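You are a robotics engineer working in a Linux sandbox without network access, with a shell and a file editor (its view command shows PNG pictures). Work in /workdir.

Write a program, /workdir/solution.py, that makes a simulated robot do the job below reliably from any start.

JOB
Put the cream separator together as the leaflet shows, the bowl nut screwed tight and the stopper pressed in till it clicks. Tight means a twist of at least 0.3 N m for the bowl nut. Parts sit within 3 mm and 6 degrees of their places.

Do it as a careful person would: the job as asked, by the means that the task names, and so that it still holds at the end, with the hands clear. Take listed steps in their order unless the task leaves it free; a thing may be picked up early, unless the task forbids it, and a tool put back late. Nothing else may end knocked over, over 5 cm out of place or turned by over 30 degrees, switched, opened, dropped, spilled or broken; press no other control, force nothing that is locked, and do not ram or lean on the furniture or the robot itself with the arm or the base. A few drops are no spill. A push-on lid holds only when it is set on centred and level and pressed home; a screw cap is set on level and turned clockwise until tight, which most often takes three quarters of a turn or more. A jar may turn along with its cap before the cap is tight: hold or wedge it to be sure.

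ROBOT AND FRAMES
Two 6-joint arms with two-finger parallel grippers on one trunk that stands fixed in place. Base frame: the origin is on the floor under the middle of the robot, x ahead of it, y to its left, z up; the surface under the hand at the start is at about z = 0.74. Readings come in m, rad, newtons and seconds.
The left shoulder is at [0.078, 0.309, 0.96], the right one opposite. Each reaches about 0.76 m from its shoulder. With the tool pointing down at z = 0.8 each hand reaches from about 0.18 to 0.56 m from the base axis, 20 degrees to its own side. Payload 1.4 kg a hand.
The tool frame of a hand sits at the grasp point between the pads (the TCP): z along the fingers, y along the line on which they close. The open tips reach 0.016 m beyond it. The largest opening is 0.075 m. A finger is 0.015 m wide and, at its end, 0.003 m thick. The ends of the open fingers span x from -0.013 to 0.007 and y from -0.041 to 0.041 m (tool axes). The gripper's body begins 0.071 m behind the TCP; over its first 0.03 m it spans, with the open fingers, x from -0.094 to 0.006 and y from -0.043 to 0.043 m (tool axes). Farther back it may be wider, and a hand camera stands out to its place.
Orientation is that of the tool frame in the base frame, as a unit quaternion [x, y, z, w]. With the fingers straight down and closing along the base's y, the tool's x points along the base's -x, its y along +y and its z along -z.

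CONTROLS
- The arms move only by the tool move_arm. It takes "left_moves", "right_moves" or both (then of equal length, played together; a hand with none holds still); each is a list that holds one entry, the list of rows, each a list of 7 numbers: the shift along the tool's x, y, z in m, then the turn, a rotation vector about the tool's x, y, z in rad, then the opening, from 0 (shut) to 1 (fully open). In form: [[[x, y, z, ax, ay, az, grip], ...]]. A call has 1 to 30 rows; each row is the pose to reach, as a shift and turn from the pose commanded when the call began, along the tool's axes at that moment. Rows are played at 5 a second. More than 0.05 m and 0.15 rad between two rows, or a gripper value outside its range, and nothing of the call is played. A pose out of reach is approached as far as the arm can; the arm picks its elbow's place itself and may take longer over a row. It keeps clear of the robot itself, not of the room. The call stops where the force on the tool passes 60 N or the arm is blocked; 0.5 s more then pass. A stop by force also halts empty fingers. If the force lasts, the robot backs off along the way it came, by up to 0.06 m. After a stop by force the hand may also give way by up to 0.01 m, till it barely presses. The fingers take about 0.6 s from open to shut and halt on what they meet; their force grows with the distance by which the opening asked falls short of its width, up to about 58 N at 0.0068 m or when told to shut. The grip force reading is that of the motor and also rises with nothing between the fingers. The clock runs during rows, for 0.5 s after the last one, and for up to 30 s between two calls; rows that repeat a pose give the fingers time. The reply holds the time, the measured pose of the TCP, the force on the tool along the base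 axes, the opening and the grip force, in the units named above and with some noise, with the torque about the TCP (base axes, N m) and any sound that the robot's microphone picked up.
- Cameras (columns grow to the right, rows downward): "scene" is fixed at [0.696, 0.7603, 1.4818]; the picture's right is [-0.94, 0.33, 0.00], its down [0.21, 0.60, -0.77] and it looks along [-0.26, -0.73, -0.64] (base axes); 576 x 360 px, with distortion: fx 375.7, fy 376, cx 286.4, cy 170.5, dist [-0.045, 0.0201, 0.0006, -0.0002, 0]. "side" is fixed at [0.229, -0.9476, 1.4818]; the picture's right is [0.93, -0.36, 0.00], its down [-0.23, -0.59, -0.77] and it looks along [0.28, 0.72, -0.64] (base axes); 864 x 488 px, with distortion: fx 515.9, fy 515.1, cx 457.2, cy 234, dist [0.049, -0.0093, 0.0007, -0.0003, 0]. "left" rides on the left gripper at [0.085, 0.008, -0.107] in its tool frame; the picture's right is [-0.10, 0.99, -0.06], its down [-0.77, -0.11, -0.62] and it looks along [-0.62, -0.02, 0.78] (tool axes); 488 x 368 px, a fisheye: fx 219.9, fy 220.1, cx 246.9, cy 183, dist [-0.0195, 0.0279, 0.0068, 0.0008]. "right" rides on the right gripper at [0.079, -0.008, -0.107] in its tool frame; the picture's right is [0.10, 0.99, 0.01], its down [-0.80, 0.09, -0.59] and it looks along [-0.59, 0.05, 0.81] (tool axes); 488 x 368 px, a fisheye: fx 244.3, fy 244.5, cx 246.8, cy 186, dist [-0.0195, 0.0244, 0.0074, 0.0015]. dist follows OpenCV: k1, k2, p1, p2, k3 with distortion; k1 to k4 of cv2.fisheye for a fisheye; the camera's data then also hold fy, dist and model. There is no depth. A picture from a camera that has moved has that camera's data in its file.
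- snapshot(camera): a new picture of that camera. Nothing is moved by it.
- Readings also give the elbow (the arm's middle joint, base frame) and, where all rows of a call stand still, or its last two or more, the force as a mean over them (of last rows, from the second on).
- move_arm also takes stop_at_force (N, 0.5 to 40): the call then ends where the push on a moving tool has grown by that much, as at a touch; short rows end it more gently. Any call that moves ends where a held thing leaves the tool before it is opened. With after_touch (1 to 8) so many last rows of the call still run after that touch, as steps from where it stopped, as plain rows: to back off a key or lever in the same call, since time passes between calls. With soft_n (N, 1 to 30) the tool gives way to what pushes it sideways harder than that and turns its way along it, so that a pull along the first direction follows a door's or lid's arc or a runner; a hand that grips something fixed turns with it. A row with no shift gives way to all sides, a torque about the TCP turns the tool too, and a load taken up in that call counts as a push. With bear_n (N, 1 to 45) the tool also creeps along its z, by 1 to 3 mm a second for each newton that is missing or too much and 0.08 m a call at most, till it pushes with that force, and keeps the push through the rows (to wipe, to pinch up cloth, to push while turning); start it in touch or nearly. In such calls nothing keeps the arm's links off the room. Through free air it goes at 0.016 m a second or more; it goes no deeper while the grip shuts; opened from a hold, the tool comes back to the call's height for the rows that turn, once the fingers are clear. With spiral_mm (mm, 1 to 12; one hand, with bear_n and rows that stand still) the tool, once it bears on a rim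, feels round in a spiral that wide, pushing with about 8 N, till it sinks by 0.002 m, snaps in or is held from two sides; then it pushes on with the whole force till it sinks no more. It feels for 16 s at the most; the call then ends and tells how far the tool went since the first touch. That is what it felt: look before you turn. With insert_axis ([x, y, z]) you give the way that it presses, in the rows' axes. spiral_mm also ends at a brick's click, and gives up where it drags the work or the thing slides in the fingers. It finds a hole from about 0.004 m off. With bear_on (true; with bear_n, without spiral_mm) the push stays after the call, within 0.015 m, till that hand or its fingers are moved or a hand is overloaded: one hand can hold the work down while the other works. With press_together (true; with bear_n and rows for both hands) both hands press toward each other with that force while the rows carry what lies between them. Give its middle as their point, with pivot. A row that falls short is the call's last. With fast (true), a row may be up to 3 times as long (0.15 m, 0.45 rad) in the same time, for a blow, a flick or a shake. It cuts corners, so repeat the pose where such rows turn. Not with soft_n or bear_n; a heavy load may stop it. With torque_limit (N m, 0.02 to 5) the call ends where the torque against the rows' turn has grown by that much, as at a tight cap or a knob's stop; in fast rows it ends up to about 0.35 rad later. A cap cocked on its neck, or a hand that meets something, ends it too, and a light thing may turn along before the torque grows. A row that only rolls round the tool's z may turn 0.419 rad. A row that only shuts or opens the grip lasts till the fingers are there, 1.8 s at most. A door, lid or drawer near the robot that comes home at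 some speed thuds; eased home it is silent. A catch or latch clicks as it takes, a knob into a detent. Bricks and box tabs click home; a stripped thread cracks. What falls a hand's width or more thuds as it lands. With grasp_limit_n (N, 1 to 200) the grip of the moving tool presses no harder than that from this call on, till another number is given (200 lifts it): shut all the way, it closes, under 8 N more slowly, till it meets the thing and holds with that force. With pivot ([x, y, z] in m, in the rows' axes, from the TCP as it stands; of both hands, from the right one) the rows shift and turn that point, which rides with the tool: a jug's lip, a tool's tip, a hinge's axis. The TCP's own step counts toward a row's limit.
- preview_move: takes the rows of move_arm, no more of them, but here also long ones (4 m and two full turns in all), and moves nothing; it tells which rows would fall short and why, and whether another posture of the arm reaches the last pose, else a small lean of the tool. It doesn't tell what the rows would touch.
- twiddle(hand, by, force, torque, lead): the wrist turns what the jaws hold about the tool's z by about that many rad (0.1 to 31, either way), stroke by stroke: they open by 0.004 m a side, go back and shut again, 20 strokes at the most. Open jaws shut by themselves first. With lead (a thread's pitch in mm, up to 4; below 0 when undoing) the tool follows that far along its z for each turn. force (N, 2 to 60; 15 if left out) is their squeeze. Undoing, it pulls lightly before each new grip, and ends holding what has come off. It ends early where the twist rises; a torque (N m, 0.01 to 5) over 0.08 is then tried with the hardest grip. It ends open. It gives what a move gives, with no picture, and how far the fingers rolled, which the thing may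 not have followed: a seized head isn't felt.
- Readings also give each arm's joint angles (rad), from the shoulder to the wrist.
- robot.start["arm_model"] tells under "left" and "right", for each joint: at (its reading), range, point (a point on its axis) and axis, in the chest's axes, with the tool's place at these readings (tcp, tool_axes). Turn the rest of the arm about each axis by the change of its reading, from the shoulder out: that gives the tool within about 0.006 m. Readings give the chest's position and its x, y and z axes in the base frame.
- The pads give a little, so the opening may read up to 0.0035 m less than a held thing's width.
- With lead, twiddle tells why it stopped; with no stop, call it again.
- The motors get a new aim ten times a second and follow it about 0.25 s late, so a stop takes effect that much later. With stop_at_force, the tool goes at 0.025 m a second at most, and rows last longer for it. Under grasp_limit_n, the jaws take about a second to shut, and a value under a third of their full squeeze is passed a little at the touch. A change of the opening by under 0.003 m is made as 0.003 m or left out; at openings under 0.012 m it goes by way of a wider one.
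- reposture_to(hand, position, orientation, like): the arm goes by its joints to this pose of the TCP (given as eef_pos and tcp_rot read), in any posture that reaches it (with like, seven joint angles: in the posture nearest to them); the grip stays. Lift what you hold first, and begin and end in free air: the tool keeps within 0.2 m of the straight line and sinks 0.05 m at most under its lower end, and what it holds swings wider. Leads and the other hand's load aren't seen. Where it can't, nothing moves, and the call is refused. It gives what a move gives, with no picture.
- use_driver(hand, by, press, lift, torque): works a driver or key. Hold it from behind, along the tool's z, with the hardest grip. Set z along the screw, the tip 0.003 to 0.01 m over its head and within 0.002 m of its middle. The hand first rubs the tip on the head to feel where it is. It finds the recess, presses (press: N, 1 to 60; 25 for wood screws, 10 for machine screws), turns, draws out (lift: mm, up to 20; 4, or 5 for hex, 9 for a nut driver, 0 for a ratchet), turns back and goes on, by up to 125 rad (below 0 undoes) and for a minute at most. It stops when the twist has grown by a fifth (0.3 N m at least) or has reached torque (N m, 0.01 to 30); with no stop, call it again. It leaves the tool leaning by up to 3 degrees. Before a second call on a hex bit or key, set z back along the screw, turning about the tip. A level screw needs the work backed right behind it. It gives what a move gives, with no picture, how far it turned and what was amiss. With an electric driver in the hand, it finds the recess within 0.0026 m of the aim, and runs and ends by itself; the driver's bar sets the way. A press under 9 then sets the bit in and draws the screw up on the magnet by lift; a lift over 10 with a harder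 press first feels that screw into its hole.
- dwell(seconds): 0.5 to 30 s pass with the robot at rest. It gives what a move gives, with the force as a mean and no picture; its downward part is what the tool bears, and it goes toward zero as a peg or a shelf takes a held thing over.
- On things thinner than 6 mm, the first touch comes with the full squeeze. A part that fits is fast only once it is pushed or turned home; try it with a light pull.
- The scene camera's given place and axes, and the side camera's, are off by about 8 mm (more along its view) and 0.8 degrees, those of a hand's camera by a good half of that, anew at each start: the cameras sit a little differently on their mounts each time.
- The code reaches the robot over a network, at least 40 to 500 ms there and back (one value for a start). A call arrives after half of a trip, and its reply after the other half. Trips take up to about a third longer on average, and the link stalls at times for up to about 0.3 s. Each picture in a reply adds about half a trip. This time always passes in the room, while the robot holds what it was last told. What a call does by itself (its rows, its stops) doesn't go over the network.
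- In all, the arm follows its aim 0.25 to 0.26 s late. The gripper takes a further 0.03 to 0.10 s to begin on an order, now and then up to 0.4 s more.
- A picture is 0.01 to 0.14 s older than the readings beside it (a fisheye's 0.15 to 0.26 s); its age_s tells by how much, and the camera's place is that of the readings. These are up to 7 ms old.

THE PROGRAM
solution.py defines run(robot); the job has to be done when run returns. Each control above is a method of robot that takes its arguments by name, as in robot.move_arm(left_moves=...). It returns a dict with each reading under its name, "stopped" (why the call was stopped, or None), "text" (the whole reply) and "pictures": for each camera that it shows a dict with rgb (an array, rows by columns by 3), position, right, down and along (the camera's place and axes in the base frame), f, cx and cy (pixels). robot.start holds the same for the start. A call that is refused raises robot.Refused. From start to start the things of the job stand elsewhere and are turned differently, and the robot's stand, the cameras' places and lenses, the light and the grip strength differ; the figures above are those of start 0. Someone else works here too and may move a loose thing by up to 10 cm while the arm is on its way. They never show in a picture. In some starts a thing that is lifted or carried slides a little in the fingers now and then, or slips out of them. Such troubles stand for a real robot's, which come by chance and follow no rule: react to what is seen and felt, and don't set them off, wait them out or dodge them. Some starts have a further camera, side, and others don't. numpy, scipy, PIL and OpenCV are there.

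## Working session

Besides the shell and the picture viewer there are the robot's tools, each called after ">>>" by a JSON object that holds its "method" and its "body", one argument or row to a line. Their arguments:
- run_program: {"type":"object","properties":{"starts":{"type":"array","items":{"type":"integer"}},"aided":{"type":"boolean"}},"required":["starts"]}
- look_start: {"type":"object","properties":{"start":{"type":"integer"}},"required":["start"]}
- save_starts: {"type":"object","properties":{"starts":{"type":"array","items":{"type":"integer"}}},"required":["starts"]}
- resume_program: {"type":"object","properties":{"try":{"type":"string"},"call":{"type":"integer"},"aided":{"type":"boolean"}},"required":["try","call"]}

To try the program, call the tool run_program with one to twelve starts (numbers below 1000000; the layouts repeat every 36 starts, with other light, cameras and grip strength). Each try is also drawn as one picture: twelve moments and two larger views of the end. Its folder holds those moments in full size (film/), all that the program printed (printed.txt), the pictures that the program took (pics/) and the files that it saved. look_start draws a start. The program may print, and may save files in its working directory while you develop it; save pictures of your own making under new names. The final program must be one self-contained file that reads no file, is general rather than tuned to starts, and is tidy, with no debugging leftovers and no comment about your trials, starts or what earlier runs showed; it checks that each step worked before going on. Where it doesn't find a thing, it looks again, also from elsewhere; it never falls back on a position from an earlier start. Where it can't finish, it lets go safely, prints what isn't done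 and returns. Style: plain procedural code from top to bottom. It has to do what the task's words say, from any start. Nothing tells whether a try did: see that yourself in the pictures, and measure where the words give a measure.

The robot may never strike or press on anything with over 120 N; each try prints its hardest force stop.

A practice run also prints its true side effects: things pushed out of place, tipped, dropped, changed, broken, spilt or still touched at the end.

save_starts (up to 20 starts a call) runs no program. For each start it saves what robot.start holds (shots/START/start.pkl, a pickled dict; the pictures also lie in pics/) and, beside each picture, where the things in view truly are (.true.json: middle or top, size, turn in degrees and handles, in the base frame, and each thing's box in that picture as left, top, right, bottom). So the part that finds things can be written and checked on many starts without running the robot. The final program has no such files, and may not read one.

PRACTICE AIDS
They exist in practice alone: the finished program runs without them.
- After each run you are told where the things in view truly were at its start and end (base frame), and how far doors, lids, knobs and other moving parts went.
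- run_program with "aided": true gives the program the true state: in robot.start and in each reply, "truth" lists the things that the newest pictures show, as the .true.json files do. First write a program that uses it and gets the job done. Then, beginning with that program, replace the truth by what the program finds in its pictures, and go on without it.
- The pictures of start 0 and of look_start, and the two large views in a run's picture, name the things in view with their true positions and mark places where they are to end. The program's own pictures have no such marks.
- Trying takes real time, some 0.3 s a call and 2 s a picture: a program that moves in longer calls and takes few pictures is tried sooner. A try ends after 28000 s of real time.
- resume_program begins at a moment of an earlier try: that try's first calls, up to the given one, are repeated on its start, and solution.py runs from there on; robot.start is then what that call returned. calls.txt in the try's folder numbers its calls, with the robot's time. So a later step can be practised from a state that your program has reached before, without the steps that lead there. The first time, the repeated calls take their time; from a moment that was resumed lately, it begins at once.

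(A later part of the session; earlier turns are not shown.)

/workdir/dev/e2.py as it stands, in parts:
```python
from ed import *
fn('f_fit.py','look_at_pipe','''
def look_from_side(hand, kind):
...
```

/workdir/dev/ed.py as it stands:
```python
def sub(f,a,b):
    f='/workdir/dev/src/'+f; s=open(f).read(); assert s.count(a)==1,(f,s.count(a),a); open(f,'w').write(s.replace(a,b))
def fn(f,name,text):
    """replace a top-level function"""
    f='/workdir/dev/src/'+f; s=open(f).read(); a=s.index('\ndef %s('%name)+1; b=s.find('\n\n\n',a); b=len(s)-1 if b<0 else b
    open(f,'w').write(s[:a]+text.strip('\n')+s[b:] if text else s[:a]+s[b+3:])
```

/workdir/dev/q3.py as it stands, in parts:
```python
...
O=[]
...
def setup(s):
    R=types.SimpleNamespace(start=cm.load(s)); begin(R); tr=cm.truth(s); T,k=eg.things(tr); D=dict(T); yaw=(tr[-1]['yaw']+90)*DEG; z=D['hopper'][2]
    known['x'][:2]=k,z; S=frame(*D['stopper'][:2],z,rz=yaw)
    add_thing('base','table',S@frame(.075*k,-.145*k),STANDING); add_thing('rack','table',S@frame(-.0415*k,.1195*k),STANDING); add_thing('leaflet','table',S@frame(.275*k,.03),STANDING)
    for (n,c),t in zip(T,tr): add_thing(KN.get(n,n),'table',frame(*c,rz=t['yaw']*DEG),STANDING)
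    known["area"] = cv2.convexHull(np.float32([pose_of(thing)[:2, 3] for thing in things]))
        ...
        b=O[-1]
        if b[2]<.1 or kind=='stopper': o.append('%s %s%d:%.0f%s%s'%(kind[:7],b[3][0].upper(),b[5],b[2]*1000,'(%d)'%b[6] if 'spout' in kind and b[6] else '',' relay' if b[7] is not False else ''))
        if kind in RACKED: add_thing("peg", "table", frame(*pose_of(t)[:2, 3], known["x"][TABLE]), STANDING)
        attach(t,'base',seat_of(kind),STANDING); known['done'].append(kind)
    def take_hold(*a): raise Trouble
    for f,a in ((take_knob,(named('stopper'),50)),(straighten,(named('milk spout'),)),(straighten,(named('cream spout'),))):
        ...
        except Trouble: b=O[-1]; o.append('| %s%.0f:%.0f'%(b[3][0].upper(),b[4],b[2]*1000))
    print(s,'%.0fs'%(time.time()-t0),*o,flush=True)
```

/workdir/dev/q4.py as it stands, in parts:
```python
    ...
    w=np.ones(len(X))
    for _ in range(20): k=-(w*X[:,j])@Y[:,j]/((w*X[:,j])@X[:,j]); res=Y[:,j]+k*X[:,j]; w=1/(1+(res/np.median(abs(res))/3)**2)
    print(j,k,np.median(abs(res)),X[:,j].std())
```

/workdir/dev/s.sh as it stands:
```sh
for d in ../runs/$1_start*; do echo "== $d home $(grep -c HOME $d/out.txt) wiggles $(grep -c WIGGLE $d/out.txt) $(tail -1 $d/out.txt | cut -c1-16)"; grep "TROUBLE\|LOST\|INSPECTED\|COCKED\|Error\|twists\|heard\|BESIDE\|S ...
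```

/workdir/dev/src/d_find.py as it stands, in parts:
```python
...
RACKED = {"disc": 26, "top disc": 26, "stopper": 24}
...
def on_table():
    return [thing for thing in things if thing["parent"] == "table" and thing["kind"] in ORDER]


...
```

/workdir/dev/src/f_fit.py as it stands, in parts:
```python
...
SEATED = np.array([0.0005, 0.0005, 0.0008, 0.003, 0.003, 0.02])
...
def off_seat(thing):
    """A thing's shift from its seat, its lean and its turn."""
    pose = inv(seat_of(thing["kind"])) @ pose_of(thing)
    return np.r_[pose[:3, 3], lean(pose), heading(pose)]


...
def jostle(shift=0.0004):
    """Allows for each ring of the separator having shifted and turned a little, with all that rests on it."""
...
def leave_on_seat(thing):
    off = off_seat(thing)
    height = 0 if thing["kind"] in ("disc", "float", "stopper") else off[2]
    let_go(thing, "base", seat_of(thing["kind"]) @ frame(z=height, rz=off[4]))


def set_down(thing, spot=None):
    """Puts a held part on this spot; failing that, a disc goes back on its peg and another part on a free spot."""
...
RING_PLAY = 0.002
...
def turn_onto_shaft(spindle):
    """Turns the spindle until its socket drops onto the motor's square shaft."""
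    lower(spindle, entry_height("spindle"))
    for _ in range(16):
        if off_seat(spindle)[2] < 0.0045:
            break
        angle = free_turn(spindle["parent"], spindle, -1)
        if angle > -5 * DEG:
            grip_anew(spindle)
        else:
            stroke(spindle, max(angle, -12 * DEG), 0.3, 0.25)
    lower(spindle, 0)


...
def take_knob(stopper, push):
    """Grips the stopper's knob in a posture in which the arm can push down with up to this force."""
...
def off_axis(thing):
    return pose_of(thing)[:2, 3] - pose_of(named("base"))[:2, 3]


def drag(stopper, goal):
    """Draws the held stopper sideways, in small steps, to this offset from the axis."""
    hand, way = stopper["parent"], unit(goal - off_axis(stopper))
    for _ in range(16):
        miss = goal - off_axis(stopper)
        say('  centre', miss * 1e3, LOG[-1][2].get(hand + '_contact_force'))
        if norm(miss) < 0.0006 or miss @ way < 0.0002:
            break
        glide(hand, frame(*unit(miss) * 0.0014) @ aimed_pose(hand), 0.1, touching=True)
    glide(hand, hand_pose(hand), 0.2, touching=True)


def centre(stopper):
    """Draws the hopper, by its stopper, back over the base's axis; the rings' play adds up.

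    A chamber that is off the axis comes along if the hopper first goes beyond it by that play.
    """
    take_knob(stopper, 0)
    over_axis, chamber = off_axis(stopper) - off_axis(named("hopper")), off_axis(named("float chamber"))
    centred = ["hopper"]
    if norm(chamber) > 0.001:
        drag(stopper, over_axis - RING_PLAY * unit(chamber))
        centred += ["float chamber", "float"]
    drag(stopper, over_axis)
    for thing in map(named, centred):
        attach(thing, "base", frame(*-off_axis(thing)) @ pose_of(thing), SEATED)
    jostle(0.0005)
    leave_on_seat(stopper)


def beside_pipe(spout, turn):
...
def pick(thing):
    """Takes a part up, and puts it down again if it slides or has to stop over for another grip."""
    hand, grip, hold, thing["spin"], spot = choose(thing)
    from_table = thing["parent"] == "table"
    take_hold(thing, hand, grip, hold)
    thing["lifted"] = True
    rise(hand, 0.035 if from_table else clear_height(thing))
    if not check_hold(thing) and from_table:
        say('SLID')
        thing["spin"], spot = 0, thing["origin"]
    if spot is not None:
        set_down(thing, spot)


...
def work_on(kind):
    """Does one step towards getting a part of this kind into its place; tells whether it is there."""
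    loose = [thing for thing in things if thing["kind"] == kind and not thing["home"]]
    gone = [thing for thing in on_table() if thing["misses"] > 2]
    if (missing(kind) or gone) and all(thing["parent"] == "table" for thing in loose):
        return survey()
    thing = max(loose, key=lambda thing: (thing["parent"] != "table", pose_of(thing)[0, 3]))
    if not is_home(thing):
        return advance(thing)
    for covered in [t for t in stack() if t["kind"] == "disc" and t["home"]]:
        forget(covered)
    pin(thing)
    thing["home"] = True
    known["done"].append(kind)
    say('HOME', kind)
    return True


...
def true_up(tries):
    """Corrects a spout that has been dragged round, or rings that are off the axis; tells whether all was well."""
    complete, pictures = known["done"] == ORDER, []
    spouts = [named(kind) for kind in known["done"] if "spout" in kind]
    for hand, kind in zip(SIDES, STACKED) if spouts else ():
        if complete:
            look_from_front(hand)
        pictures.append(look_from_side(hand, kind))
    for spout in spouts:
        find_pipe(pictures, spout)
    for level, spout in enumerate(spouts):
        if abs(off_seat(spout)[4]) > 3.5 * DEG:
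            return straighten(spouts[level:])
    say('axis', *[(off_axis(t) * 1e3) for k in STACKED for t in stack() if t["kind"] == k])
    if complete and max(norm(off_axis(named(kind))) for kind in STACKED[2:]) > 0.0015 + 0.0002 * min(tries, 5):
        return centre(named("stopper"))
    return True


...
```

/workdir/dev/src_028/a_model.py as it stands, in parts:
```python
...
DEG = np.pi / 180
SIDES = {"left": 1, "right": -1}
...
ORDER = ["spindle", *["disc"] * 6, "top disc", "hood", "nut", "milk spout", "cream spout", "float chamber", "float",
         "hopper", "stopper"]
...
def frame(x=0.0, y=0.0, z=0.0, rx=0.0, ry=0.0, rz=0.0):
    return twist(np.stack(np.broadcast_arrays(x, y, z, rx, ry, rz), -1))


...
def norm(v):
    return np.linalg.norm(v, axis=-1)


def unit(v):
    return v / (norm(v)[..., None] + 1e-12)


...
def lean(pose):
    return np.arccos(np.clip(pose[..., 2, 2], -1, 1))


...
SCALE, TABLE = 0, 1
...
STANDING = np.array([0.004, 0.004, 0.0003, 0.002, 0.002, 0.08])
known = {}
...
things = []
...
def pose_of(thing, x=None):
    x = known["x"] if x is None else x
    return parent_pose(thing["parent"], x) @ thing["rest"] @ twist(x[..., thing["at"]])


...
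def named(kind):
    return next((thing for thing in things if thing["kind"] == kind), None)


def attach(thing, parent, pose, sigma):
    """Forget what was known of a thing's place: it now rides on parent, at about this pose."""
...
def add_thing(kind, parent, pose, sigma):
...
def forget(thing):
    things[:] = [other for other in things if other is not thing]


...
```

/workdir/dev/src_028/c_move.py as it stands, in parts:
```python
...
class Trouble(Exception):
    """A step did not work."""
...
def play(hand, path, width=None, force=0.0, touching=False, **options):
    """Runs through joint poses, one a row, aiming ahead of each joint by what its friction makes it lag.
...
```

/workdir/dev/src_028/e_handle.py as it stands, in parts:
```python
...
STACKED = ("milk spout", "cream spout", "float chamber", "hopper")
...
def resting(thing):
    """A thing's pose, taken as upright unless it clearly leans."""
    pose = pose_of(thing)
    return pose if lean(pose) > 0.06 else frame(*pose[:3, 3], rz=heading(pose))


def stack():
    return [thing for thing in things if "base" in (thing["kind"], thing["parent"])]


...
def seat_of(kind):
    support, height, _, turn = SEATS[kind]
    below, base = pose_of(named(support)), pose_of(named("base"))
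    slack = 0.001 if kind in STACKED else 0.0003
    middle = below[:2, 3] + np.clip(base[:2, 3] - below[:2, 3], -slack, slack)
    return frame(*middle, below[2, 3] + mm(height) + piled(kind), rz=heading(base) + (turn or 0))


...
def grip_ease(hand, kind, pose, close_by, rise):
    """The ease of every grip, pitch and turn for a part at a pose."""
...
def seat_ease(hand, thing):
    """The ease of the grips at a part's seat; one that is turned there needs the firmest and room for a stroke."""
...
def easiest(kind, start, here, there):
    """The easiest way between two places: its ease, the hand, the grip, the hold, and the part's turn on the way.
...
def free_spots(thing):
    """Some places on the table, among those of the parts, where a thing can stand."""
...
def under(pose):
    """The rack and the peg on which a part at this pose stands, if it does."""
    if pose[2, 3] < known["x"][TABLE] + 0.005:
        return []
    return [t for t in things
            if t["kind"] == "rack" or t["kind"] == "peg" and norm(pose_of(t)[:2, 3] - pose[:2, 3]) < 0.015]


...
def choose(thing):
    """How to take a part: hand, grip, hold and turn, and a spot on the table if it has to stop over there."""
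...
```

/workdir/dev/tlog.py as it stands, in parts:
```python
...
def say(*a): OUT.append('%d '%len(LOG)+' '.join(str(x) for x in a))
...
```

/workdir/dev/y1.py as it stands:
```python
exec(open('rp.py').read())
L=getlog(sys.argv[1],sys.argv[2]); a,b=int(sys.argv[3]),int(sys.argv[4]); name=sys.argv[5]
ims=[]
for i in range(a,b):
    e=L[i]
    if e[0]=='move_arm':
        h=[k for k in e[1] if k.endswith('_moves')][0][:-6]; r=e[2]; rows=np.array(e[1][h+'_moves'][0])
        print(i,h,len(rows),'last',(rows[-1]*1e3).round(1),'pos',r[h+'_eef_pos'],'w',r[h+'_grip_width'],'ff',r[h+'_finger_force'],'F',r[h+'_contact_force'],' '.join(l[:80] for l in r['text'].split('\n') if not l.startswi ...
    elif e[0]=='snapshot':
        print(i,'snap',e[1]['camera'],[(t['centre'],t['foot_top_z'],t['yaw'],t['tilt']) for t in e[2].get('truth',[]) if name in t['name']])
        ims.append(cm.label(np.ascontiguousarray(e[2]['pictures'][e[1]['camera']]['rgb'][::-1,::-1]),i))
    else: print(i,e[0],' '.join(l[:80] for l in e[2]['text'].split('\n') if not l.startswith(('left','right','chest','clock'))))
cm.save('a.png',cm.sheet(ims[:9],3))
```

```bash
cd /workdir/dev; cat > e3.py <<'E'
from ed import *
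fn('f_fit.py','centre','''
def centre(stopper):
    """Draws the upper rings, by the stopper, back over the base's axis, the lowest first.

    Their play adds up. A ring comes along only when each of those above it has gone beyond it by that play.
    """
    take_knob(stopper, 0)
    over_axis, rings = off_axis(stopper) - off_axis(named("hopper")), [named(kind) for kind in STACKED[1:]]
    for level, ring in enumerate(rings):
        if norm(off_axis(ring)) > 0.001:
            offsets = np.outer(np.arange(len(rings) - level), -RING_PLAY * unit(off_axis(ring)))
            drag(stopper, over_axis + offsets[-1])
            for thing, offset in zip(rings[level:], offsets):
                shift_to(thing, offset)
    shift_to(named("float"), off_axis(named("float chamber")))
    jostle(0.0006)
    leave_on_seat(stopper)
''')
sub('f_fit.py','''def drag(stopper, goal):''','''def shift_to(thing, offset):
    attach(thing, "base", frame(*offset - off_axis(thing)) @ pose_of(thing), SEATED)


def drag(stopper, goal):''')
sub('f_fit.py','for kind in STACKED[2:]) > 0.0015','for kind in STACKED[1:]) > 0.0015')
sub('f_fit.py','''        if abs(off_seat(spout)[4]) > 3.5 * DEG:''','''        if abs(off_seat(spout)[4]) > 3 * DEG:''')
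sub('f_fit.py','''    for _ in range(16):
        miss = goal''','''    for _ in range(20):
        miss = goal''')
E
python e3.py; grep "centre" ../runs/029_start144/out.txt | cut -c1-70; sed -n '/HOME hood/,/TROUBLE/p' ../runs/029_start137/out.txt | cut -c1-170;  grep -A12 TROUBLE ../runs/029_start137/out.txt | cut -c1-170; python y1.py 29 137 338 352 chamber | cut -c1-200
```

```text
846   centre [6.5 0.2] [-0.8, -0.6, -0.2]
847   centre [ 6.2 -0. ] [-2.5, -1.2, 0.8]
848   centre [ 5.5 -0.9] [1.4, 0.9, 1.5]
849   centre [4.8 0. ] [-3.6, -1.1, 0.2]
850   centre [ 4.1 -0.3] [-2.9, -0.9, 0.1]
851   centre [4.  0.1] [-3.6, -1.1, -0.7]
852   centre [ 3.6 -0.2] [-3.2, -0.8, 1.0]
853   centre [ 3.  -0.1] [-3.2, -0.6, -1.3]
854   centre [2.3 0. ] [-4.4, -1.0, 0.6]
855   centre [ 1.3 -0. ] [-4.2, -1.0, 0.6]
856   centre [ 0.3 -0.1] [-4.2, -1.4, 0.7]
857   centre [ 0.5 -0.7] [-0.2, 0.1, 1.0]
858   centre [ 0.4 -0.5] [0.0, 0.7, 0.9]
859   centre [-0.  -0.4] [-0.2, -0.2, 0.0]
337 HOME hood
337 axis
337 choose nut 0.002 left 11 50 150 [391.5 -99.2]
342   look left []
342 pick nut left 0.8494062650348704 [-2.3  1.6  1.2  2.5 -0.8  0.8]
346   look left []
346  down 0.8253058766627965 [-29.5   2.2  -9.9 -10.5 -51.3   8.8]
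346 TROUBLE the fingers do not get down round the nut
346 TROUBLE the fingers do not get down round the nut
347 choose nut 0.001 right -11 50 60 [386.3 -16.2]
351   look right []
351 pick nut right 0.775021875841586 [-0.5  4.5 -1.  -2.  -0.7  7.4]
356   look right []
356  down 0.5268880523876074 [-0.  -0.1  0.1  2.5  0.7 -2.4]
357  shut 0.005 0.0069
360  hold 0.6282565920756564 [  0.8   0.2  -0.7 -12.1   7.5   9. ] 0.005 T(648 -31 756 yaw -60 tilt 3)
363  hold 0.6190444044963794 [  0.8   0.2  -0.7 -16.6  13.6  14.7] 0.005 T(385 -15 763 yaw -81 tilt 1)
371   look right []
372   look left []
372   released 0.72 -140.6 41.4 -167.6 lean 0.0 turn -20.8 T(386 -10 731 yaw -81 tilt 0) 
372 choose nut 0.235 right 0 40 15 False
338 left 13 last [ 129.7  212.8  248.3 -628.3  -19.  -543.8  226. ] pos [0.6574, -0.0174, 0.7771] w 0.0171 ff 0.0 F [9.6, -3.7, -0.9] 
339 dwell 
340 dwell 
341 snap left [([0.608, 0.107, 0.755], [0.731, 0.78], 19.0, 0)]
342 left 4 last [ -0.4  -1.5  -3.   -2.7  -2.   -0.2 226. ] pos [0.6539, -0.0173, 0.7759] w 0.0171 ff 0.1 F [3.7, -0.9, 0.7] 
343 left 7 last [ 21.   -0.6  17.8   1.    8.   -3.1 226. ] pos [0.6642, -0.0218, 0.7803] w 0.0171 ff 0.0 F [-1.9, 2.0, 6.0] 
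344 dwell 
345 snap left [([0.615, 0.103, 0.755], [0.731, 0.78], 19.0, 0)]
346 left 8 last [-35.8   2.2 -27.1  -0.9  -5.3   0.7 226. ] pos [0.6541, -0.0171, 0.787] w 0.0171 ff 0.0 F [0.4, -0.2, -1.3] 
347 left 20 last [ 175.    96.4 -546.4 -518.1  523.2 -844.3  226. ] pos [0.3029, 0.382, 1.0219] w 0.0171 ff 0.1 F [0.3, -0.2, -2.0] 
348 right 19 last [ -151.5   431.3   299.6  -807.7  -524.5 -1191.    226. ] pos [0.6536, -0.0381, 0.7878] w 0.0166 ff 0.0 F [-3.7, -0.6, 0.7] 
349 dwell 
350 snap right [([0.608, 0.105, 0.755], [0.731, 0.78], 19.0, 0)]
351 right 5 last [  3.5  -8.3  -1.9   7.6   2.9  -1.  226. ] pos [0.6574, -0.0424, 0.7847] w 0.0166 ff 0.1 F [-2.3, -0.4, 0.4] 
```

View /workdir/pics/a.png

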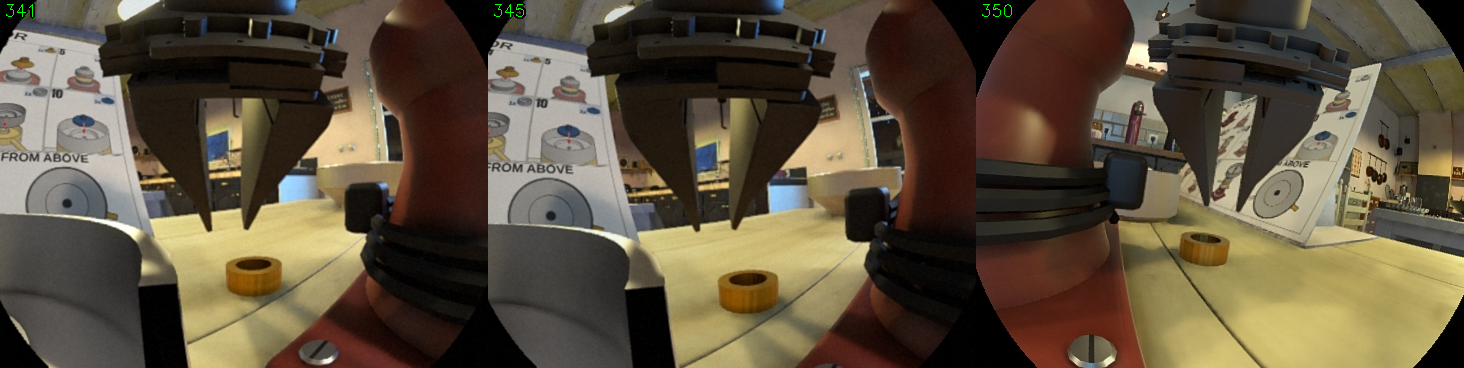

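```bash
cd /workdir/dev; python - <<'E'
s=open('q3.py').read()
a=s.index("    def take_hold(*a)"); b=s.index("    print(s,")
s=s[:a]+s[b:]
s=s.replace("if b[2]<.1 or kind=='stopper'","if b[2]<.03")
open('q3.py','w').write(s)
E
(OMP_NUM_THREADS=1 timeout 570 python q3.py $(seq 0 2 35) > o1.txt &  OMP_NUM_THREADS=1 timeout 570 python q3.py $(seq 1 2 35) > o2.txt; wait); cat o1.txt o2.txt | sort -n
```

```text
0 6s
1 4s
2 5s cream s L45:28(38)
3 4s
4 4s
5 4s
6 5s
7 4s
8 3s
9 4s
10 4s milk sp L50:27(45)
11 5s
12 5s
13 4s
14 5s
15 5s
16 5s
17 4s
18 8s
19 15s
20 4s cream s L40:29(-45)
21 4s
22 7s nut R30:27
23 4s
24 5s
25 4s
26 4s
27 4s
28 4s
29 12s nut L45:2 relay
30 4s
31 4s
32 5s spindle R55:29
33 5s
34 5s
35 4s
```

```bash
cd /workdir/dev; cat > q9.py <<'E'
exec(open('q3.py').read().split("if __name__")[0])
for rem in (None,'float chamber','float','hopper'):
    setup(29)
    for kind in ORDER[:9]:
        t=[t for t in things if t['kind']==kind and t['parent']=='table'][0]
        if kind in RACKED: add_thing("peg", "table", frame(*pose_of(t)[:2, 3], known["x"][TABLE]), STANDING)
        attach(t,'base',seat_of(kind),STANDING); known['done'].append(kind)
    if rem: forget(named(rem))
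    t=named('nut'); choose(t); print(rem,O[-1],[ (h,grip_ease(h,'nut',resting(t),[t],0).max((1,2)).round(3)) for h in SIDES])
E
python q9.py; grep -l "choose.* 0\.00[0-9] " ../runs/0[12]*/out.txt | tr '\n' ' '; grep -h "choose.* 0\.0[01][0-9]* " ../runs/02*/out.txt
```

```text
None ('choose', 'nut', np.float64(0.002), 'left', 11, 45, -67, array([ 454.8551, -193.4754])) [('left', array([0.001, 0.002, 0.004, 0.   ])), ('right', array([0., 0., 0., 0.]))]
float chamber ('choose', 'nut', np.float64(0.032), 'left', 11, 50, -60, array([ 454.8551, -193.4754])) [('left', array([0.015, 0.035, 0.232, 0.011])), ('right', array([0., 0., 0., 0.]))]
float ('choose', 'nut', np.float64(0.002), 'left', 11, 45, -67, array([ 454.8551, -193.4754])) [('left', array([0.001, 0.002, 0.004, 0.   ])), ('right', array([0., 0., 0., 0.]))]
hopper ('choose', 'nut', np.float64(0.002), 'left', 11, 45, -67, array([ 454.8551, -193.4754])) [('left', array([0.001, 0.002, 0.004, 0.   ])), ('right', array([0., 0., 0., 0.]))]
../runs/019_start101/out.txt ../runs/029_start137/out.txt 337 choose nut 0.002 left 11 50 150 [391.5 -99.2]
347 choose nut 0.001 right -11 50 60 [386.3 -16.2]
```

```bash
cd /workdir/dev; cat > e4.py <<'E'
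from ed import *
fn('e_handle.py','choose','''
def ease_in_place(thing):
    start = resting(thing)
    beside = stack() if thing["parent"] == "base" else [thing] + under(start)
    return {hand: grip_ease(hand, thing["kind"], start, beside, 0) for hand in SIDES}


def ease_on_spot(thing, spot):
    return {hand: grip_ease(hand, thing["kind"], spot, [thing], 0.035) for hand in SIDES}


def choose(thing):
    """How to take a part: hand, grip, hold and turn, and a spot on the table if it has to stop over there."""
    kind, start, here = thing["kind"], resting(thing), ease_in_place(thing)
    there = {hand: seat_ease(hand, thing) for hand in SIDES}
    best, *way = *easiest(kind, start, here, there), None
    for spot in free_spots(thing) if best < 0.025 else []:
        stop = ease_on_spot(thing, spot)
        first, second = easiest(kind, start, here, stop), easiest(kind, spot, stop, there)
        worth = 1 / (1 / first[0] + 3 / second[0])
        if worth > best:
            best, way = worth, [*first[1:], spot]
    say('choose', kind, round(best, 3), way[0], way[1][0], round((np.pi - lean(way[2])) / DEG), round(way[3] / DEG), way[4] is not None and way[4][:2, 3] * 1e3)
    if best < 0.0002:
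        if thing["parent"] == "table":
            forget(thing)
        raise Trouble("neither hand can take the %s" % kind)
    return way


def in_the_way(thing):
    """A loose neighbour that keeps both hands from a part, and how to put it aside; None if there is none."""
    cramped, everything = np.max([*ease_in_place(thing).values()]), list(things)
    if cramped > 0.025:
        return None
    for other in [t for t in on_table() if t["kind"] != thing["kind"] and not under(pose_of(t))]:
        forget(other)
        helps = np.max([*ease_in_place(thing).values()]) > 0.02 + 2 * cramped
        things[:] = everything
        if helps:
            here = ease_in_place(other)
            ways = [(*easiest(other["kind"], resting(other), here, ease_on_spot(other, spot)), spot)
                    for spot in free_spots(other) if norm((spot - pose_of(thing))[:2, 3]) > 0.22]
            best, *way = max(ways, key=lambda option: option[0], default=[0])
            say('ASIDE', other["kind"], cramped, best, way and way[-1][:2, 3] * 1e3)
            if best > 0.025:
                return other, way
    return None
''')
sub('f_fit.py','''    """Takes a part up, and puts it down again if it slides or has to stop over for another grip."""
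    hand, grip, hold, thing["spin"], spot = choose(thing)
''','''    """Takes a part up, or first one that is in its way; puts it down again if it slides or has to stop over."""
    thing, way = in_the_way(thing) or (thing, choose(thing))
    hand, grip, hold, thing["spin"], spot = way
''')
sub('f_fit.py','''    loose = [thing for thing in things if thing["kind"] == kind and not thing["home"]]
    gone =''','''    for held in filter(None, map(held_by, SIDES)):
        if held["kind"] != kind:
            set_down(held)
    loose = [thing for thing in things if thing["kind"] == kind and not thing["home"]]
    gone =''')
E
python e4.py; sed -i 's/BESIDE/BESIDE\\|ASIDE/' s.sh; sed -i "s/t=named('nut'); choose(t);/t=named('nut'); r=in_the_way(t); print(r and O[-1]); choose(t);/" q9.py; python q9.py | cut -c1-150;  bash build.sh tlog.py x13.py
```

```text
('ASIDE', 'float chamber', np.float64(0.004397724410243888), np.float64(0.14342384445287681), array([379.8325, -86.4051]))
None ('choose', 'nut', np.float64(0.002), 'left', 11, 45, -67, array([ 454.8551, -193.4754])) [('left', array([0.001, 0.002, 0.004, 0.   ])), ('right'
None
float chamber ('choose', 'nut', np.float64(0.032), 'left', 11, 50, -60, array([ 454.8551, -193.4754])) [('left', array([0.015, 0.035, 0.232, 0.011])),
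('ASIDE', 'float chamber', np.float64(0.004397724410243888), np.float64(0.14330197014633206), array([374.4667, -91.9194]))
float ('choose', 'nut', np.float64(0.002), 'left', 11, 45, -67, array([ 454.8551, -193.4754])) [('left', array([0.001, 0.002, 0.004, 0.   ])), ('right
('ASIDE', 'float chamber', np.float64(0.004397724410243888), np.float64(0.14330197014633206), array([374.4667, -91.9194]))
hopper ('choose', 'nut', np.float64(0.002), 'left', 11, 45, -67, array([ 454.8551, -193.4754])) [('left', array([0.001, 0.002, 0.004, 0.   ])), ('righ
2223 /workdir/solution.py
```

>>> {"method": "run_program", "body": {
  "starts": [173,209,142,143,145,146,147,148],
  "aided": true
}}

```text
start 173: the program ran to its end; ended at 1374 s after 824 calls; force stops 0; side effects: none; picture: runs/030_start173/film.png
truly, at the start (base frame, m): bowl spindle middle [0.413, -0.184, 0.767], turned 112.0 degrees; cone disc middle [0.36, 0.351, 0.768], turned -90.0 degrees; cone disc middle [0.36, 0.265, 0.768], turned -90.0 degrees; cone disc middle [0.36, 0.179, 0.768], turned -90.0 degrees; cone disc middle [0.36, 0.094, 0.768], turned -90.0 degrees; cone disc middle [0.45, 0.351, 0.768], turned -90.0 degrees; cone disc middle [0.45, 0.265, 0.768], turned -90.0 degrees; brass top disc middle [0.45, 0.18, 0.775], turned -90.0 degrees; bowl hood middle [0.725, -0.245, 0.759], turned 19.0 degrees; white milk spout middle [0.595, 0.292, 0.757], turned 157.0 degrees; yellow cream spout middle [0.406, -0.395, 0.747], turned 65.0 degrees; float chamber middle [0.608, 0.108, 0.755], turned 19.0 degrees; blue float middle [0.544, -0.188, 0.744], turned -170.0 degrees; milk hopper middle [0.711, -0.461, 0.774], turned -59.0 degrees; bowl nut middle [0.651, -0.029, 0.737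], turned -62.0 degrees; black stopper middle [0.45, 0.094, 0.801], turned -90.0 degrees
truly, at the end (base frame, m): bowl spindle middle [0.525, -0.053, 0.872], turned 172.0 degrees; cone disc middle [0.525, -0.052, 0.857], turned -79.0 degrees; cone disc middle [0.525, -0.052, 0.861], turned 156.0 degrees; cone disc middle [0.525, -0.052, 0.864], turned 171.0 degrees; cone disc middle [0.525, -0.052, 0.867], turned -144.0 degrees; cone disc middle [0.525, -0.052, 0.851], turned -108.0 degrees; cone disc middle [0.525, -0.052, 0.854], turned -113.0 degrees; brass top disc middle [0.525, -0.052, 0.877], turned -144.0 degrees; bowl hood middle [0.526, -0.052, 0.869], turned -113.0 degrees; white milk spout middle [0.512, -0.017, 0.861], turned 109.0 degrees; yellow cream spout middle [0.512, -0.09, 0.89], turned -110.0 degrees; float chamber middle [0.526, -0.053, 0.924], turned 10.0 degrees; milk hopper middle [0.524, -0.053, 0.986], turned 3.0 degrees; bowl nut middle [0.525, -0.053, 0.904], turned 179.0 degrees; black stopper middle [0.524, -0.053, 0.996], turned -130.0 degrees
The separator is put together.

start 209: the program ran to its end; ended at 2107 s after 1043 calls; force stops 0; side effects: none; picture: runs/030_start209/film.png
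truly, at the start (base frame, m): bowl spindle middle [0.413, -0.184, 0.767], turned 112.0 degrees; cone disc middle [0.36, 0.351, 0.768], turned -90.0 degrees; cone disc middle [0.36, 0.265, 0.768], turned -90.0 degrees; cone disc middle [0.36, 0.179, 0.768], turned -90.0 degrees; cone disc middle [0.36, 0.094, 0.768], turned -90.0 degrees; cone disc middle [0.45, 0.351, 0.768], turned -90.0 degrees; cone disc middle [0.45, 0.265, 0.768], turned -90.0 degrees; brass top disc middle [0.45, 0.18, 0.775], turned -90.0 degrees; bowl hood middle [0.725, -0.245, 0.759], turned 19.0 degrees; white milk spout middle [0.595, 0.292, 0.757], turned 157.0 degrees; yellow cream spout middle [0.406, -0.395, 0.747], turned 65.0 degrees; float chamber middle [0.608, 0.108, 0.755], turned 19.0 degrees; blue float middle [0.544, -0.188, 0.744], turned -170.0 degrees; milk hopper middle [0.711, -0.461, 0.774], turned -59.0 degrees; bowl nut middle [0.651, -0.029, 0.737], turned -62.0 degrees; black stopper middle [0.45, 0.094, 0.801], turned -90.0 degrees
truly, at the end (base frame, m): bowl spindle middle [0.526, -0.053, 0.872], turned 174.0 degrees; cone disc middle [0.525, -0.052, 0.857], turned -76.0 degrees; cone disc middle [0.525, -0.052, 0.861], turned 157.0 degrees; cone disc middle [0.525, -0.052, 0.864], turned 168.0 degrees; cone disc middle [0.525, -0.052, 0.867], turned -147.0 degrees; cone disc middle [0.525, -0.053, 0.851], turned -106.0 degrees; cone disc middle [0.525, -0.053, 0.854], turned -114.0 degrees; brass top disc middle [0.525, -0.052, 0.877], turned -147.0 degrees; bowl hood middle [0.526, -0.052, 0.869], turned 29.0 degrees; white milk spout middle [0.512, -0.015, 0.861], turned 113.0 degrees; yellow cream spout middle [0.512, -0.087, 0.89], turned -111.0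 degrees; float chamber middle [0.526, -0.051, 0.924], turned 15.0 degrees; blue float middle [0.524, -0.052, 0.933], turned 122.0 degrees; milk hopper middle [0.527, -0.052, 0.986], turned -4.0 degrees; bowl nut middle [0.526, -0.053, 0.904], turned 117.0 degrees; black stopper middle [0.527, -0.052, 0.996], turned -73.0 degrees
A step failed: the nut is not where it was.
The separator is put together.

start 142: the program ran to its end; ended at 1232 s after 707 calls; force stops 0; side effects: none; picture: runs/030_start142/film.png
truly, at the start (base frame, m): bowl spindle middle [0.318, -0.217, 0.775], turned 116.0 degrees; cone disc middle [0.334, 0.232, 0.776], turned -97.0 degrees; cone disc middle [0.324, 0.15, 0.776], turned -97.0 degrees; cone disc middle [0.314, 0.068, 0.776], turned -97.0 degrees; cone disc middle [0.304, -0.015, 0.776], turned -97.0 degrees; cone disc middle [0.42, 0.222, 0.776], turned -97.0 degrees; cone disc middle [0.41, 0.139, 0.776], turned -97.0 degrees; brass top disc middle [0.4, 0.057, 0.782], turned -97.0 degrees; bowl hood middle [0.545, -0.284, 0.767], turned -129.0 degrees; white milk spout middle [0.226, -0.513, 0.765], turned 130.0 degrees; yellow cream spout middle [0.55, 0.179, 0.756], turned -166.0 degrees; float chamber middle [0.586, -0.094, 0.764], turned 37.0 degrees; blue float middle [0.225, -0.361, 0.752], turned -179.0 degrees; milk hopper middle [0.534, -0.521, 0.782], turned -159.0 degrees; bowl nut middle [0.348, -0.135, 0.746], turned 80.0 degrees; black stopper middle [0.391, -0.025, 0.808], turned -97.0 degrees
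truly, at the end (base frame, m): bowl spindle middle [0.449, -0.184, 0.877], turned 75.0 degrees; cone disc middle [0.449, -0.184, 0.862], turned -69.0 degrees; cone disc middle [0.448, -0.184, 0.866], turned -149.0 degrees; cone disc middle [0.449, -0.184, 0.869], turned -142.0 degrees; cone disc middle [0.449, -0.184, 0.872], turned -173.0 degrees; cone disc middle [0.448, -0.184, 0.856], turned -107.0 degrees; cone disc middle [0.448, -0.184, 0.859], turned -125.0 degrees; brass top disc middle [0.449, -0.184, 0.882], turned -130.0 degrees; bowl hood middle [0.449, -0.184, 0.874], turned -121.0 degrees; white milk spout middle [0.441, -0.147, 0.866], turned 103.0 degrees; yellow cream spout middle [0.432, -0.218, 0.894], turned -117.0 degrees; float chamber middle [0.449, -0.184, 0.927], turned 4.0 degrees; blue float middle [0.448, -0.182, 0.936], turned 106.0 degrees; milk hopper middle [0.448, -0.184, 0.987], turned -116.0 degrees; bowl nut middle [0.449, -0.184, 0.908], turned -141.0 degrees; black stopper middle [0.448, -0.184, 0.996], turned -86.0 degrees
A step failed: no clear way for the right arm.
A step failed: no clear way for the right arm.
The separator is put together.

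start 143: the program ran to its end; ended at 1176 s after 703 calls; force stops 0; side effects: none; picture: runs/030_start143/film.png
truly, at the start (base frame, m): bowl spindle middle [0.382, -0.26, 0.78], turned -95.0 degrees; cone disc middle [0.281, 0.307, 0.781], turned -93.0 degrees; cone disc middle [0.277, 0.221, 0.781], turned -93.0 degrees; cone disc middle [0.272, 0.135, 0.781], turned -93.0 degrees; cone disc middle [0.267, 0.049, 0.781], turned -93.0 degrees; cone disc middle [0.372, 0.302, 0.781], turned -93.0 degrees; cone disc middle [0.367, 0.216, 0.781], turned -93.0 degrees; brass top disc middle [0.362, 0.13, 0.788], turned -93.0 degrees; bowl hood middle [0.537, -0.117, 0.772], turned -141.0 degrees; white milk spout middle [0.54, 0.251, 0.769], turned 107.0 degrees; yellow cream spout middle [0.254, -0.35, 0.76], turned -97.0 degrees; float chamber middle [0.476, 0.057, 0.768], turned -111.0 degrees; blue float middle [0.253, -0.103, 0.756], turned 76.0 degrees; milk hopper middle [0.459, -0.473, 0.787], turned 17.0 degrees; bowl nut middle [0.596, -0.276, 0.75], turned 106.0 degrees; black stopper middle [0.358, 0.044, 0.814], turned -93.0 degrees
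truly, at the end (base frame, m): bowl spindle middle [0.424, -0.106, 0.886], turned -102.0 degrees; cone disc middle [0.423, -0.106, 0.871], turned 113.0 degrees; cone disc middle [0.424, -0.106, 0.874], turned -143.0 degrees; cone disc middle [0.424, -0.106, 0.878], turned -143.0 degrees; cone disc middle [0.424, -0.106, 0.881], turned -151.0 degrees; cone disc middle [0.424, -0.105, 0.865], turned -94.0 degrees; cone disc middle [0.424, -0.105, 0.868], turned 163.0 degrees; brass top disc middle [0.424, -0.106, 0.891], turned -76.0 degrees; bowl hood middle [0.424, -0.105, 0.883], turned -142.0 degrees; white milk spout middle [0.413, -0.068, 0.875], turned 106.0 degrees; yellow cream spout middle [0.409, -0.141, 0.904], turned -114.0 degrees; float chamber middle [0.423, -0.106, 0.939], turned -137.0 degrees; blue float middle [0.423, -0.106, 0.947], turned -18.0 degrees; milk hopper middle [0.424, -0.105, 1.001], turned 63.0 degrees; bowl nut middle [0.424, -0.106, 0.918], turned -94.0 degrees; black stopper middle [0.424, -0.105, 1.01], turned -59.0 degrees
The separator is put together.

start 145: the program ran to its end; ended at 1450 s after 872 calls; force stops 0; side effects: none; picture: runs/030_start145/film.png
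truly, at the start (base frame, m): bowl spindle middle [0.297, -0.041, 0.764], turned -8.0 degrees; cone disc middle [0.345, 0.277, 0.765], turned -93.0 degrees; cone disc middle [0.341, 0.203, 0.765], turned -93.0 degrees; cone disc middle [0.337, 0.129, 0.765], turned -93.0 degrees; cone disc middle [0.333, 0.055, 0.765], turned -93.0 degrees; cone disc middle [0.423, 0.272, 0.765], turned -93.0 degrees; cone disc middle [0.419, 0.198, 0.765], turned -93.0 degrees; brass top disc middle [0.414, 0.125, 0.771], turned -93.0 degrees; bowl hood middle [0.385, -0.256, 0.757], turned -154.0 degrees; white milk spout middle [0.597, 0.319, 0.755], turned 2.0 degrees; yellow cream spout middle [0.326, -0.429, 0.747], turned 71.0 degrees; float chamber middle [0.577, 0.045, 0.754], turned -113.0 degrees; blue float middle [0.576, -0.292, 0.744], turned 22.0 degrees; milk hopper middle [0.553, -0.461, 0.77], turned 180.0 degrees; bowl nut middle [0.298, -0.192, 0.738], turned 138.0 degrees; black stopper middle [0.41, 0.051, 0.793], turned -93.0 degrees
truly, at the end (base frame, m): bowl spindle middle [0.482, -0.118, 0.855], turned -10.0 degrees; cone disc middle [0.482, -0.117, 0.842], turned -62.0 degrees; cone disc middle [0.482, -0.118, 0.845], turned 165.0 degrees; cone disc middle [0.482, -0.118, 0.848], turned -139.0 degrees; cone disc middle [0.483, -0.118, 0.851], turned -89.0 degrees; cone disc middle [0.482, -0.117, 0.837], turned -99.0 degrees; cone disc middle [0.482, -0.117, 0.84], turned -92.0 degrees; brass top disc middle [0.483, -0.118, 0.859], turned -149.0 degrees; bowl hood middle [0.482, -0.118, 0.853], turned -152.0 degrees; white milk spout middle [0.472, -0.086, 0.846], turned 108.0 degrees; yellow cream spout middle [0.467, -0.148, 0.871], turned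 -114.0 degrees; float chamber middle [0.481, -0.117, 0.9], turned -125.0 degrees; blue float middle [0.48, -0.118, 0.908], turned 42.0 degrees; milk hopper middle [0.481, -0.117, 0.953], turned -141.0 degrees; bowl nut middle [0.482, -0.118, 0.883], turned 158.0 degrees; black stopper middle [0.481, -0.117, 0.962], turned -120.0 degrees
A step failed: the fingers missed the cream spout.
A step failed: the cream spout is not where it was.
The separator is put together.

start 146: the program ran to its end; ended at 1273 s after 800 calls; force stops 0; side effects: none; picture: runs/030_start146/film.png
truly, at the start (base frame, m): bowl spindle middle [0.398, -0.255, 0.785], turned 171.0 degrees; cone disc middle [0.324, 0.331, 0.785], turned -92.0 degrees; cone disc middle [0.322, 0.249, 0.785], turned -92.0 degrees; cone disc middle [0.319, 0.166, 0.785], turned -92.0 degrees; cone disc middle [0.317, 0.083, 0.785], turned -92.0 degrees; cone disc middle [0.411, 0.329, 0.785], turned -92.0 degrees; cone disc middle [0.408, 0.246, 0.785], turned -92.0 degrees; brass top disc middle [0.406, 0.164, 0.792], turned -92.0 degrees; bowl hood middle [0.324, -0.171, 0.777], turned -10.0 degrees; white milk spout middle [0.316, -0.398, 0.774], turned 105.0 degrees; yellow cream spout middle [0.589, 0.185, 0.765], turned 63.0 degrees; float chamber middle [0.625, -0.114, 0.773], turned -76.0 degrees; blue float middle [0.511, -0.211, 0.762], turned 71.0 degrees; milk hopper middle [0.572, -0.434, 0.791], turned 3.0 degrees; bowl nut middle [0.374, -0.033, 0.756], turned 70.0 degrees; black stopper middle [0.404, 0.081, 0.817], turned -92.0 degrees
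truly, at the end (base frame, m): bowl spindle middle [0.476, -0.072, 0.886], turned 170.0 degrees; cone disc middle [0.476, -0.071, 0.872], turned -71.0 degrees; cone disc middle [0.476, -0.072, 0.875], turned -49.0 degrees; cone disc middle [0.476, -0.072, 0.878], turned 169.0 degrees; cone disc middle [0.476, -0.072, 0.881], turned -109.0 degrees; cone disc middle [0.476, -0.073, 0.866], turned -109.0 degrees; cone disc middle [0.476, -0.072, 0.869], turned -96.0 degrees; bowl hood middle [0.476, -0.072, 0.883], turned -57.0 degrees; white milk spout middle [0.464, -0.037, 0.875], turned 107.0 degrees; yellow cream spout middle [0.46, -0.108, 0.903], turned -112.0 degrees; float chamber middle [0.475, -0.072, 0.936], turned -62.0 degrees; blue float middle [0.475, -0.073, 0.945], turned 62.0 degrees; milk hopper middle [0.475, -0.071, 0.996], turned 46.0 degrees; bowl nut middle [0.476, -0.072, 0.917], turned 107.0 degrees; black stopper middle [0.475, -0.071, 1.005], turned -64.0 degrees
The separator is put together.

start 147: the program ran to its end; ended at 2350 s after 1270 calls; force stops 0; side effects: none; picture: runs/030_start147/film.png
truly, at the start (base frame, m): bowl spindle middle [0.357, -0.136, 0.783], turned 57.0 degrees; cone disc middle [0.302, 0.41, 0.784], turned -96.0 degrees; cone disc middle [0.293, 0.327, 0.784], turned -96.0 degrees; cone disc middle [0.285, 0.244, 0.784], turned -96.0 degrees; cone disc middle [0.276, 0.16, 0.784], turned -96.0 degrees; cone disc middle [0.39, 0.401, 0.784], turned -96.0 degrees; cone disc middle [0.381, 0.318, 0.784], turned -96.0 degrees; brass top disc middle [0.372, 0.234, 0.79], turned -96.0 degrees; bowl hood middle [0.385, -0.218, 0.775], turned 140.0 degrees; white milk spout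 middle [0.237, -0.363, 0.773], turned -70.0 degrees; yellow cream spout middle [0.559, 0.357, 0.763], turned 38.0 degrees; float chamber middle [0.537, 0.12, 0.772], turned 63.0 degrees; blue float middle [0.554, 0.004, 0.76], turned -130.0 degrees; milk hopper middle [0.563, -0.259, 0.79], turned -175.0 degrees; bowl nut middle [0.234, -0.158, 0.754], turned 88.0 degrees; black stopper middle [0.363, 0.151, 0.816], turned -96.0 degrees
truly, at the end (base frame, m): bowl spindle middle [0.424, -0.006, 0.886], turned 84.0 degrees; cone disc middle [0.425, -0.006, 0.872], turned 98.0 degrees; cone disc middle [0.424, -0.006, 0.875], turned 61.0 degrees; cone disc middle [0.424, -0.006, 0.878], turned -32.0 degrees; cone disc middle [0.424, -0.006, 0.881], turned -9.0 degrees; cone disc middle [0.425, -0.006, 0.865], turned -179.0 degrees; cone disc middle [0.424, -0.007, 0.869], turned -168.0 degrees; brass top disc middle [0.425, -0.006, 0.891], turned -126.0 degrees; bowl hood middle [0.424, -0.006, 0.883], turned 171.0 degrees; white milk spout middle [0.415, 0.03, 0.878], turned 106.0 degrees; yellow cream spout middle [0.41, -0.042, 0.906], turned -119.0 degrees; float chamber middle [0.428, -0.008, 0.94], turned 64.0 degrees; blue float middle [0.429, -0.01, 0.948], turned -116.0 degrees; milk hopper middle [0.429, -0.01, 1.0], turned -140.0 degrees; bowl nut middle [0.425, -0.006, 0.917], turned 87.0 degrees; black stopper middle [0.43, -0.01, 1.009], turned -61.0 degrees
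A step failed: the milk spout is not where it was.
A step failed: the right arm was stopped in row 10 (right hand): the arm was blocked.
Not done: lining up the spouts and the hopper

start 148: the program ran to its end; ended at 1203 s after 746 calls; force stops 0; side effects: none; picture: runs/030_start148/film.png
truly, at the start (base frame, m): bowl spindle middle [0.335, -0.114, 0.776], turned 152.0 degrees; cone disc middle [0.357, 0.402, 0.777], turned -92.0 degrees; cone disc middle [0.355, 0.325, 0.777], turned -92.0 degrees; cone disc middle [0.353, 0.248, 0.777], turned -92.0 degrees; cone disc middle [0.35, 0.171, 0.777], turned -92.0 degrees; cone disc middle [0.438, 0.4, 0.777], turned -92.0 degrees; cone disc middle [0.436, 0.323, 0.777], turned -92.0 degrees; brass top disc middle [0.433, 0.246, 0.783], turned -92.0 degrees; bowl hood middle [0.615, -0.039, 0.769], turned -93.0 degrees; white milk spout middle [0.397, -0.428, 0.767], turned -111.0 degrees; yellow cream spout middle [0.57, 0.374, 0.758], turned -50.0 degrees; float chamber middle [0.611, 0.149, 0.766], turned -23.0 degrees; blue float middle [0.33, -0.039, 0.755], turned 115.0 degrees; milk hopper middle [0.666, -0.26, 0.782], turned 126.0 degrees; bowl nut middle [0.326, 0.081, 0.749], turned -17.0 degrees; black stopper middle [0.431, 0.169, 0.806], turned -92.0 degrees
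truly, at the end (base frame, m): bowl spindle middle [0.506, 0.007, 0.871], turned 80.0 degrees; cone disc middle [0.507, 0.007, 0.857], turned 130.0 degrees; cone disc middle [0.507, 0.007, 0.86], turned 130.0 degrees; cone disc middle [0.507, 0.007, 0.863], turned 160.0 degrees; cone disc middle [0.506, 0.007, 0.866], turned -178.0 degrees; cone disc middle [0.506, 0.007, 0.852], turned 174.0 degrees; cone disc middle [0.506, 0.007, 0.855], turned -103.0 degrees; brass top disc middle [0.505, 0.007, 0.875], turned -133.0 degrees; bowl hood middle [0.506, 0.007, 0.868], turned -119.0 degrees; white milk spout middle [0.496, 0.041, 0.861], turned 107.0 degrees; yellow cream spout middle [0.493, -0.025, 0.887], turned -111.0 degrees; float chamber middle [0.506, 0.007, 0.918], turned -28.0 degrees; blue float middle [0.507, 0.007, 0.925], turned 128.0 degrees; milk hopper middle [0.506, 0.008, 0.973], turned 153.0 degrees; bowl nut middle [0.506, 0.007, 0.899], turned 158.0 degrees; black stopper middle [0.506, 0.008, 0.982], turned -70.0 degrees
The separator is put together.
```

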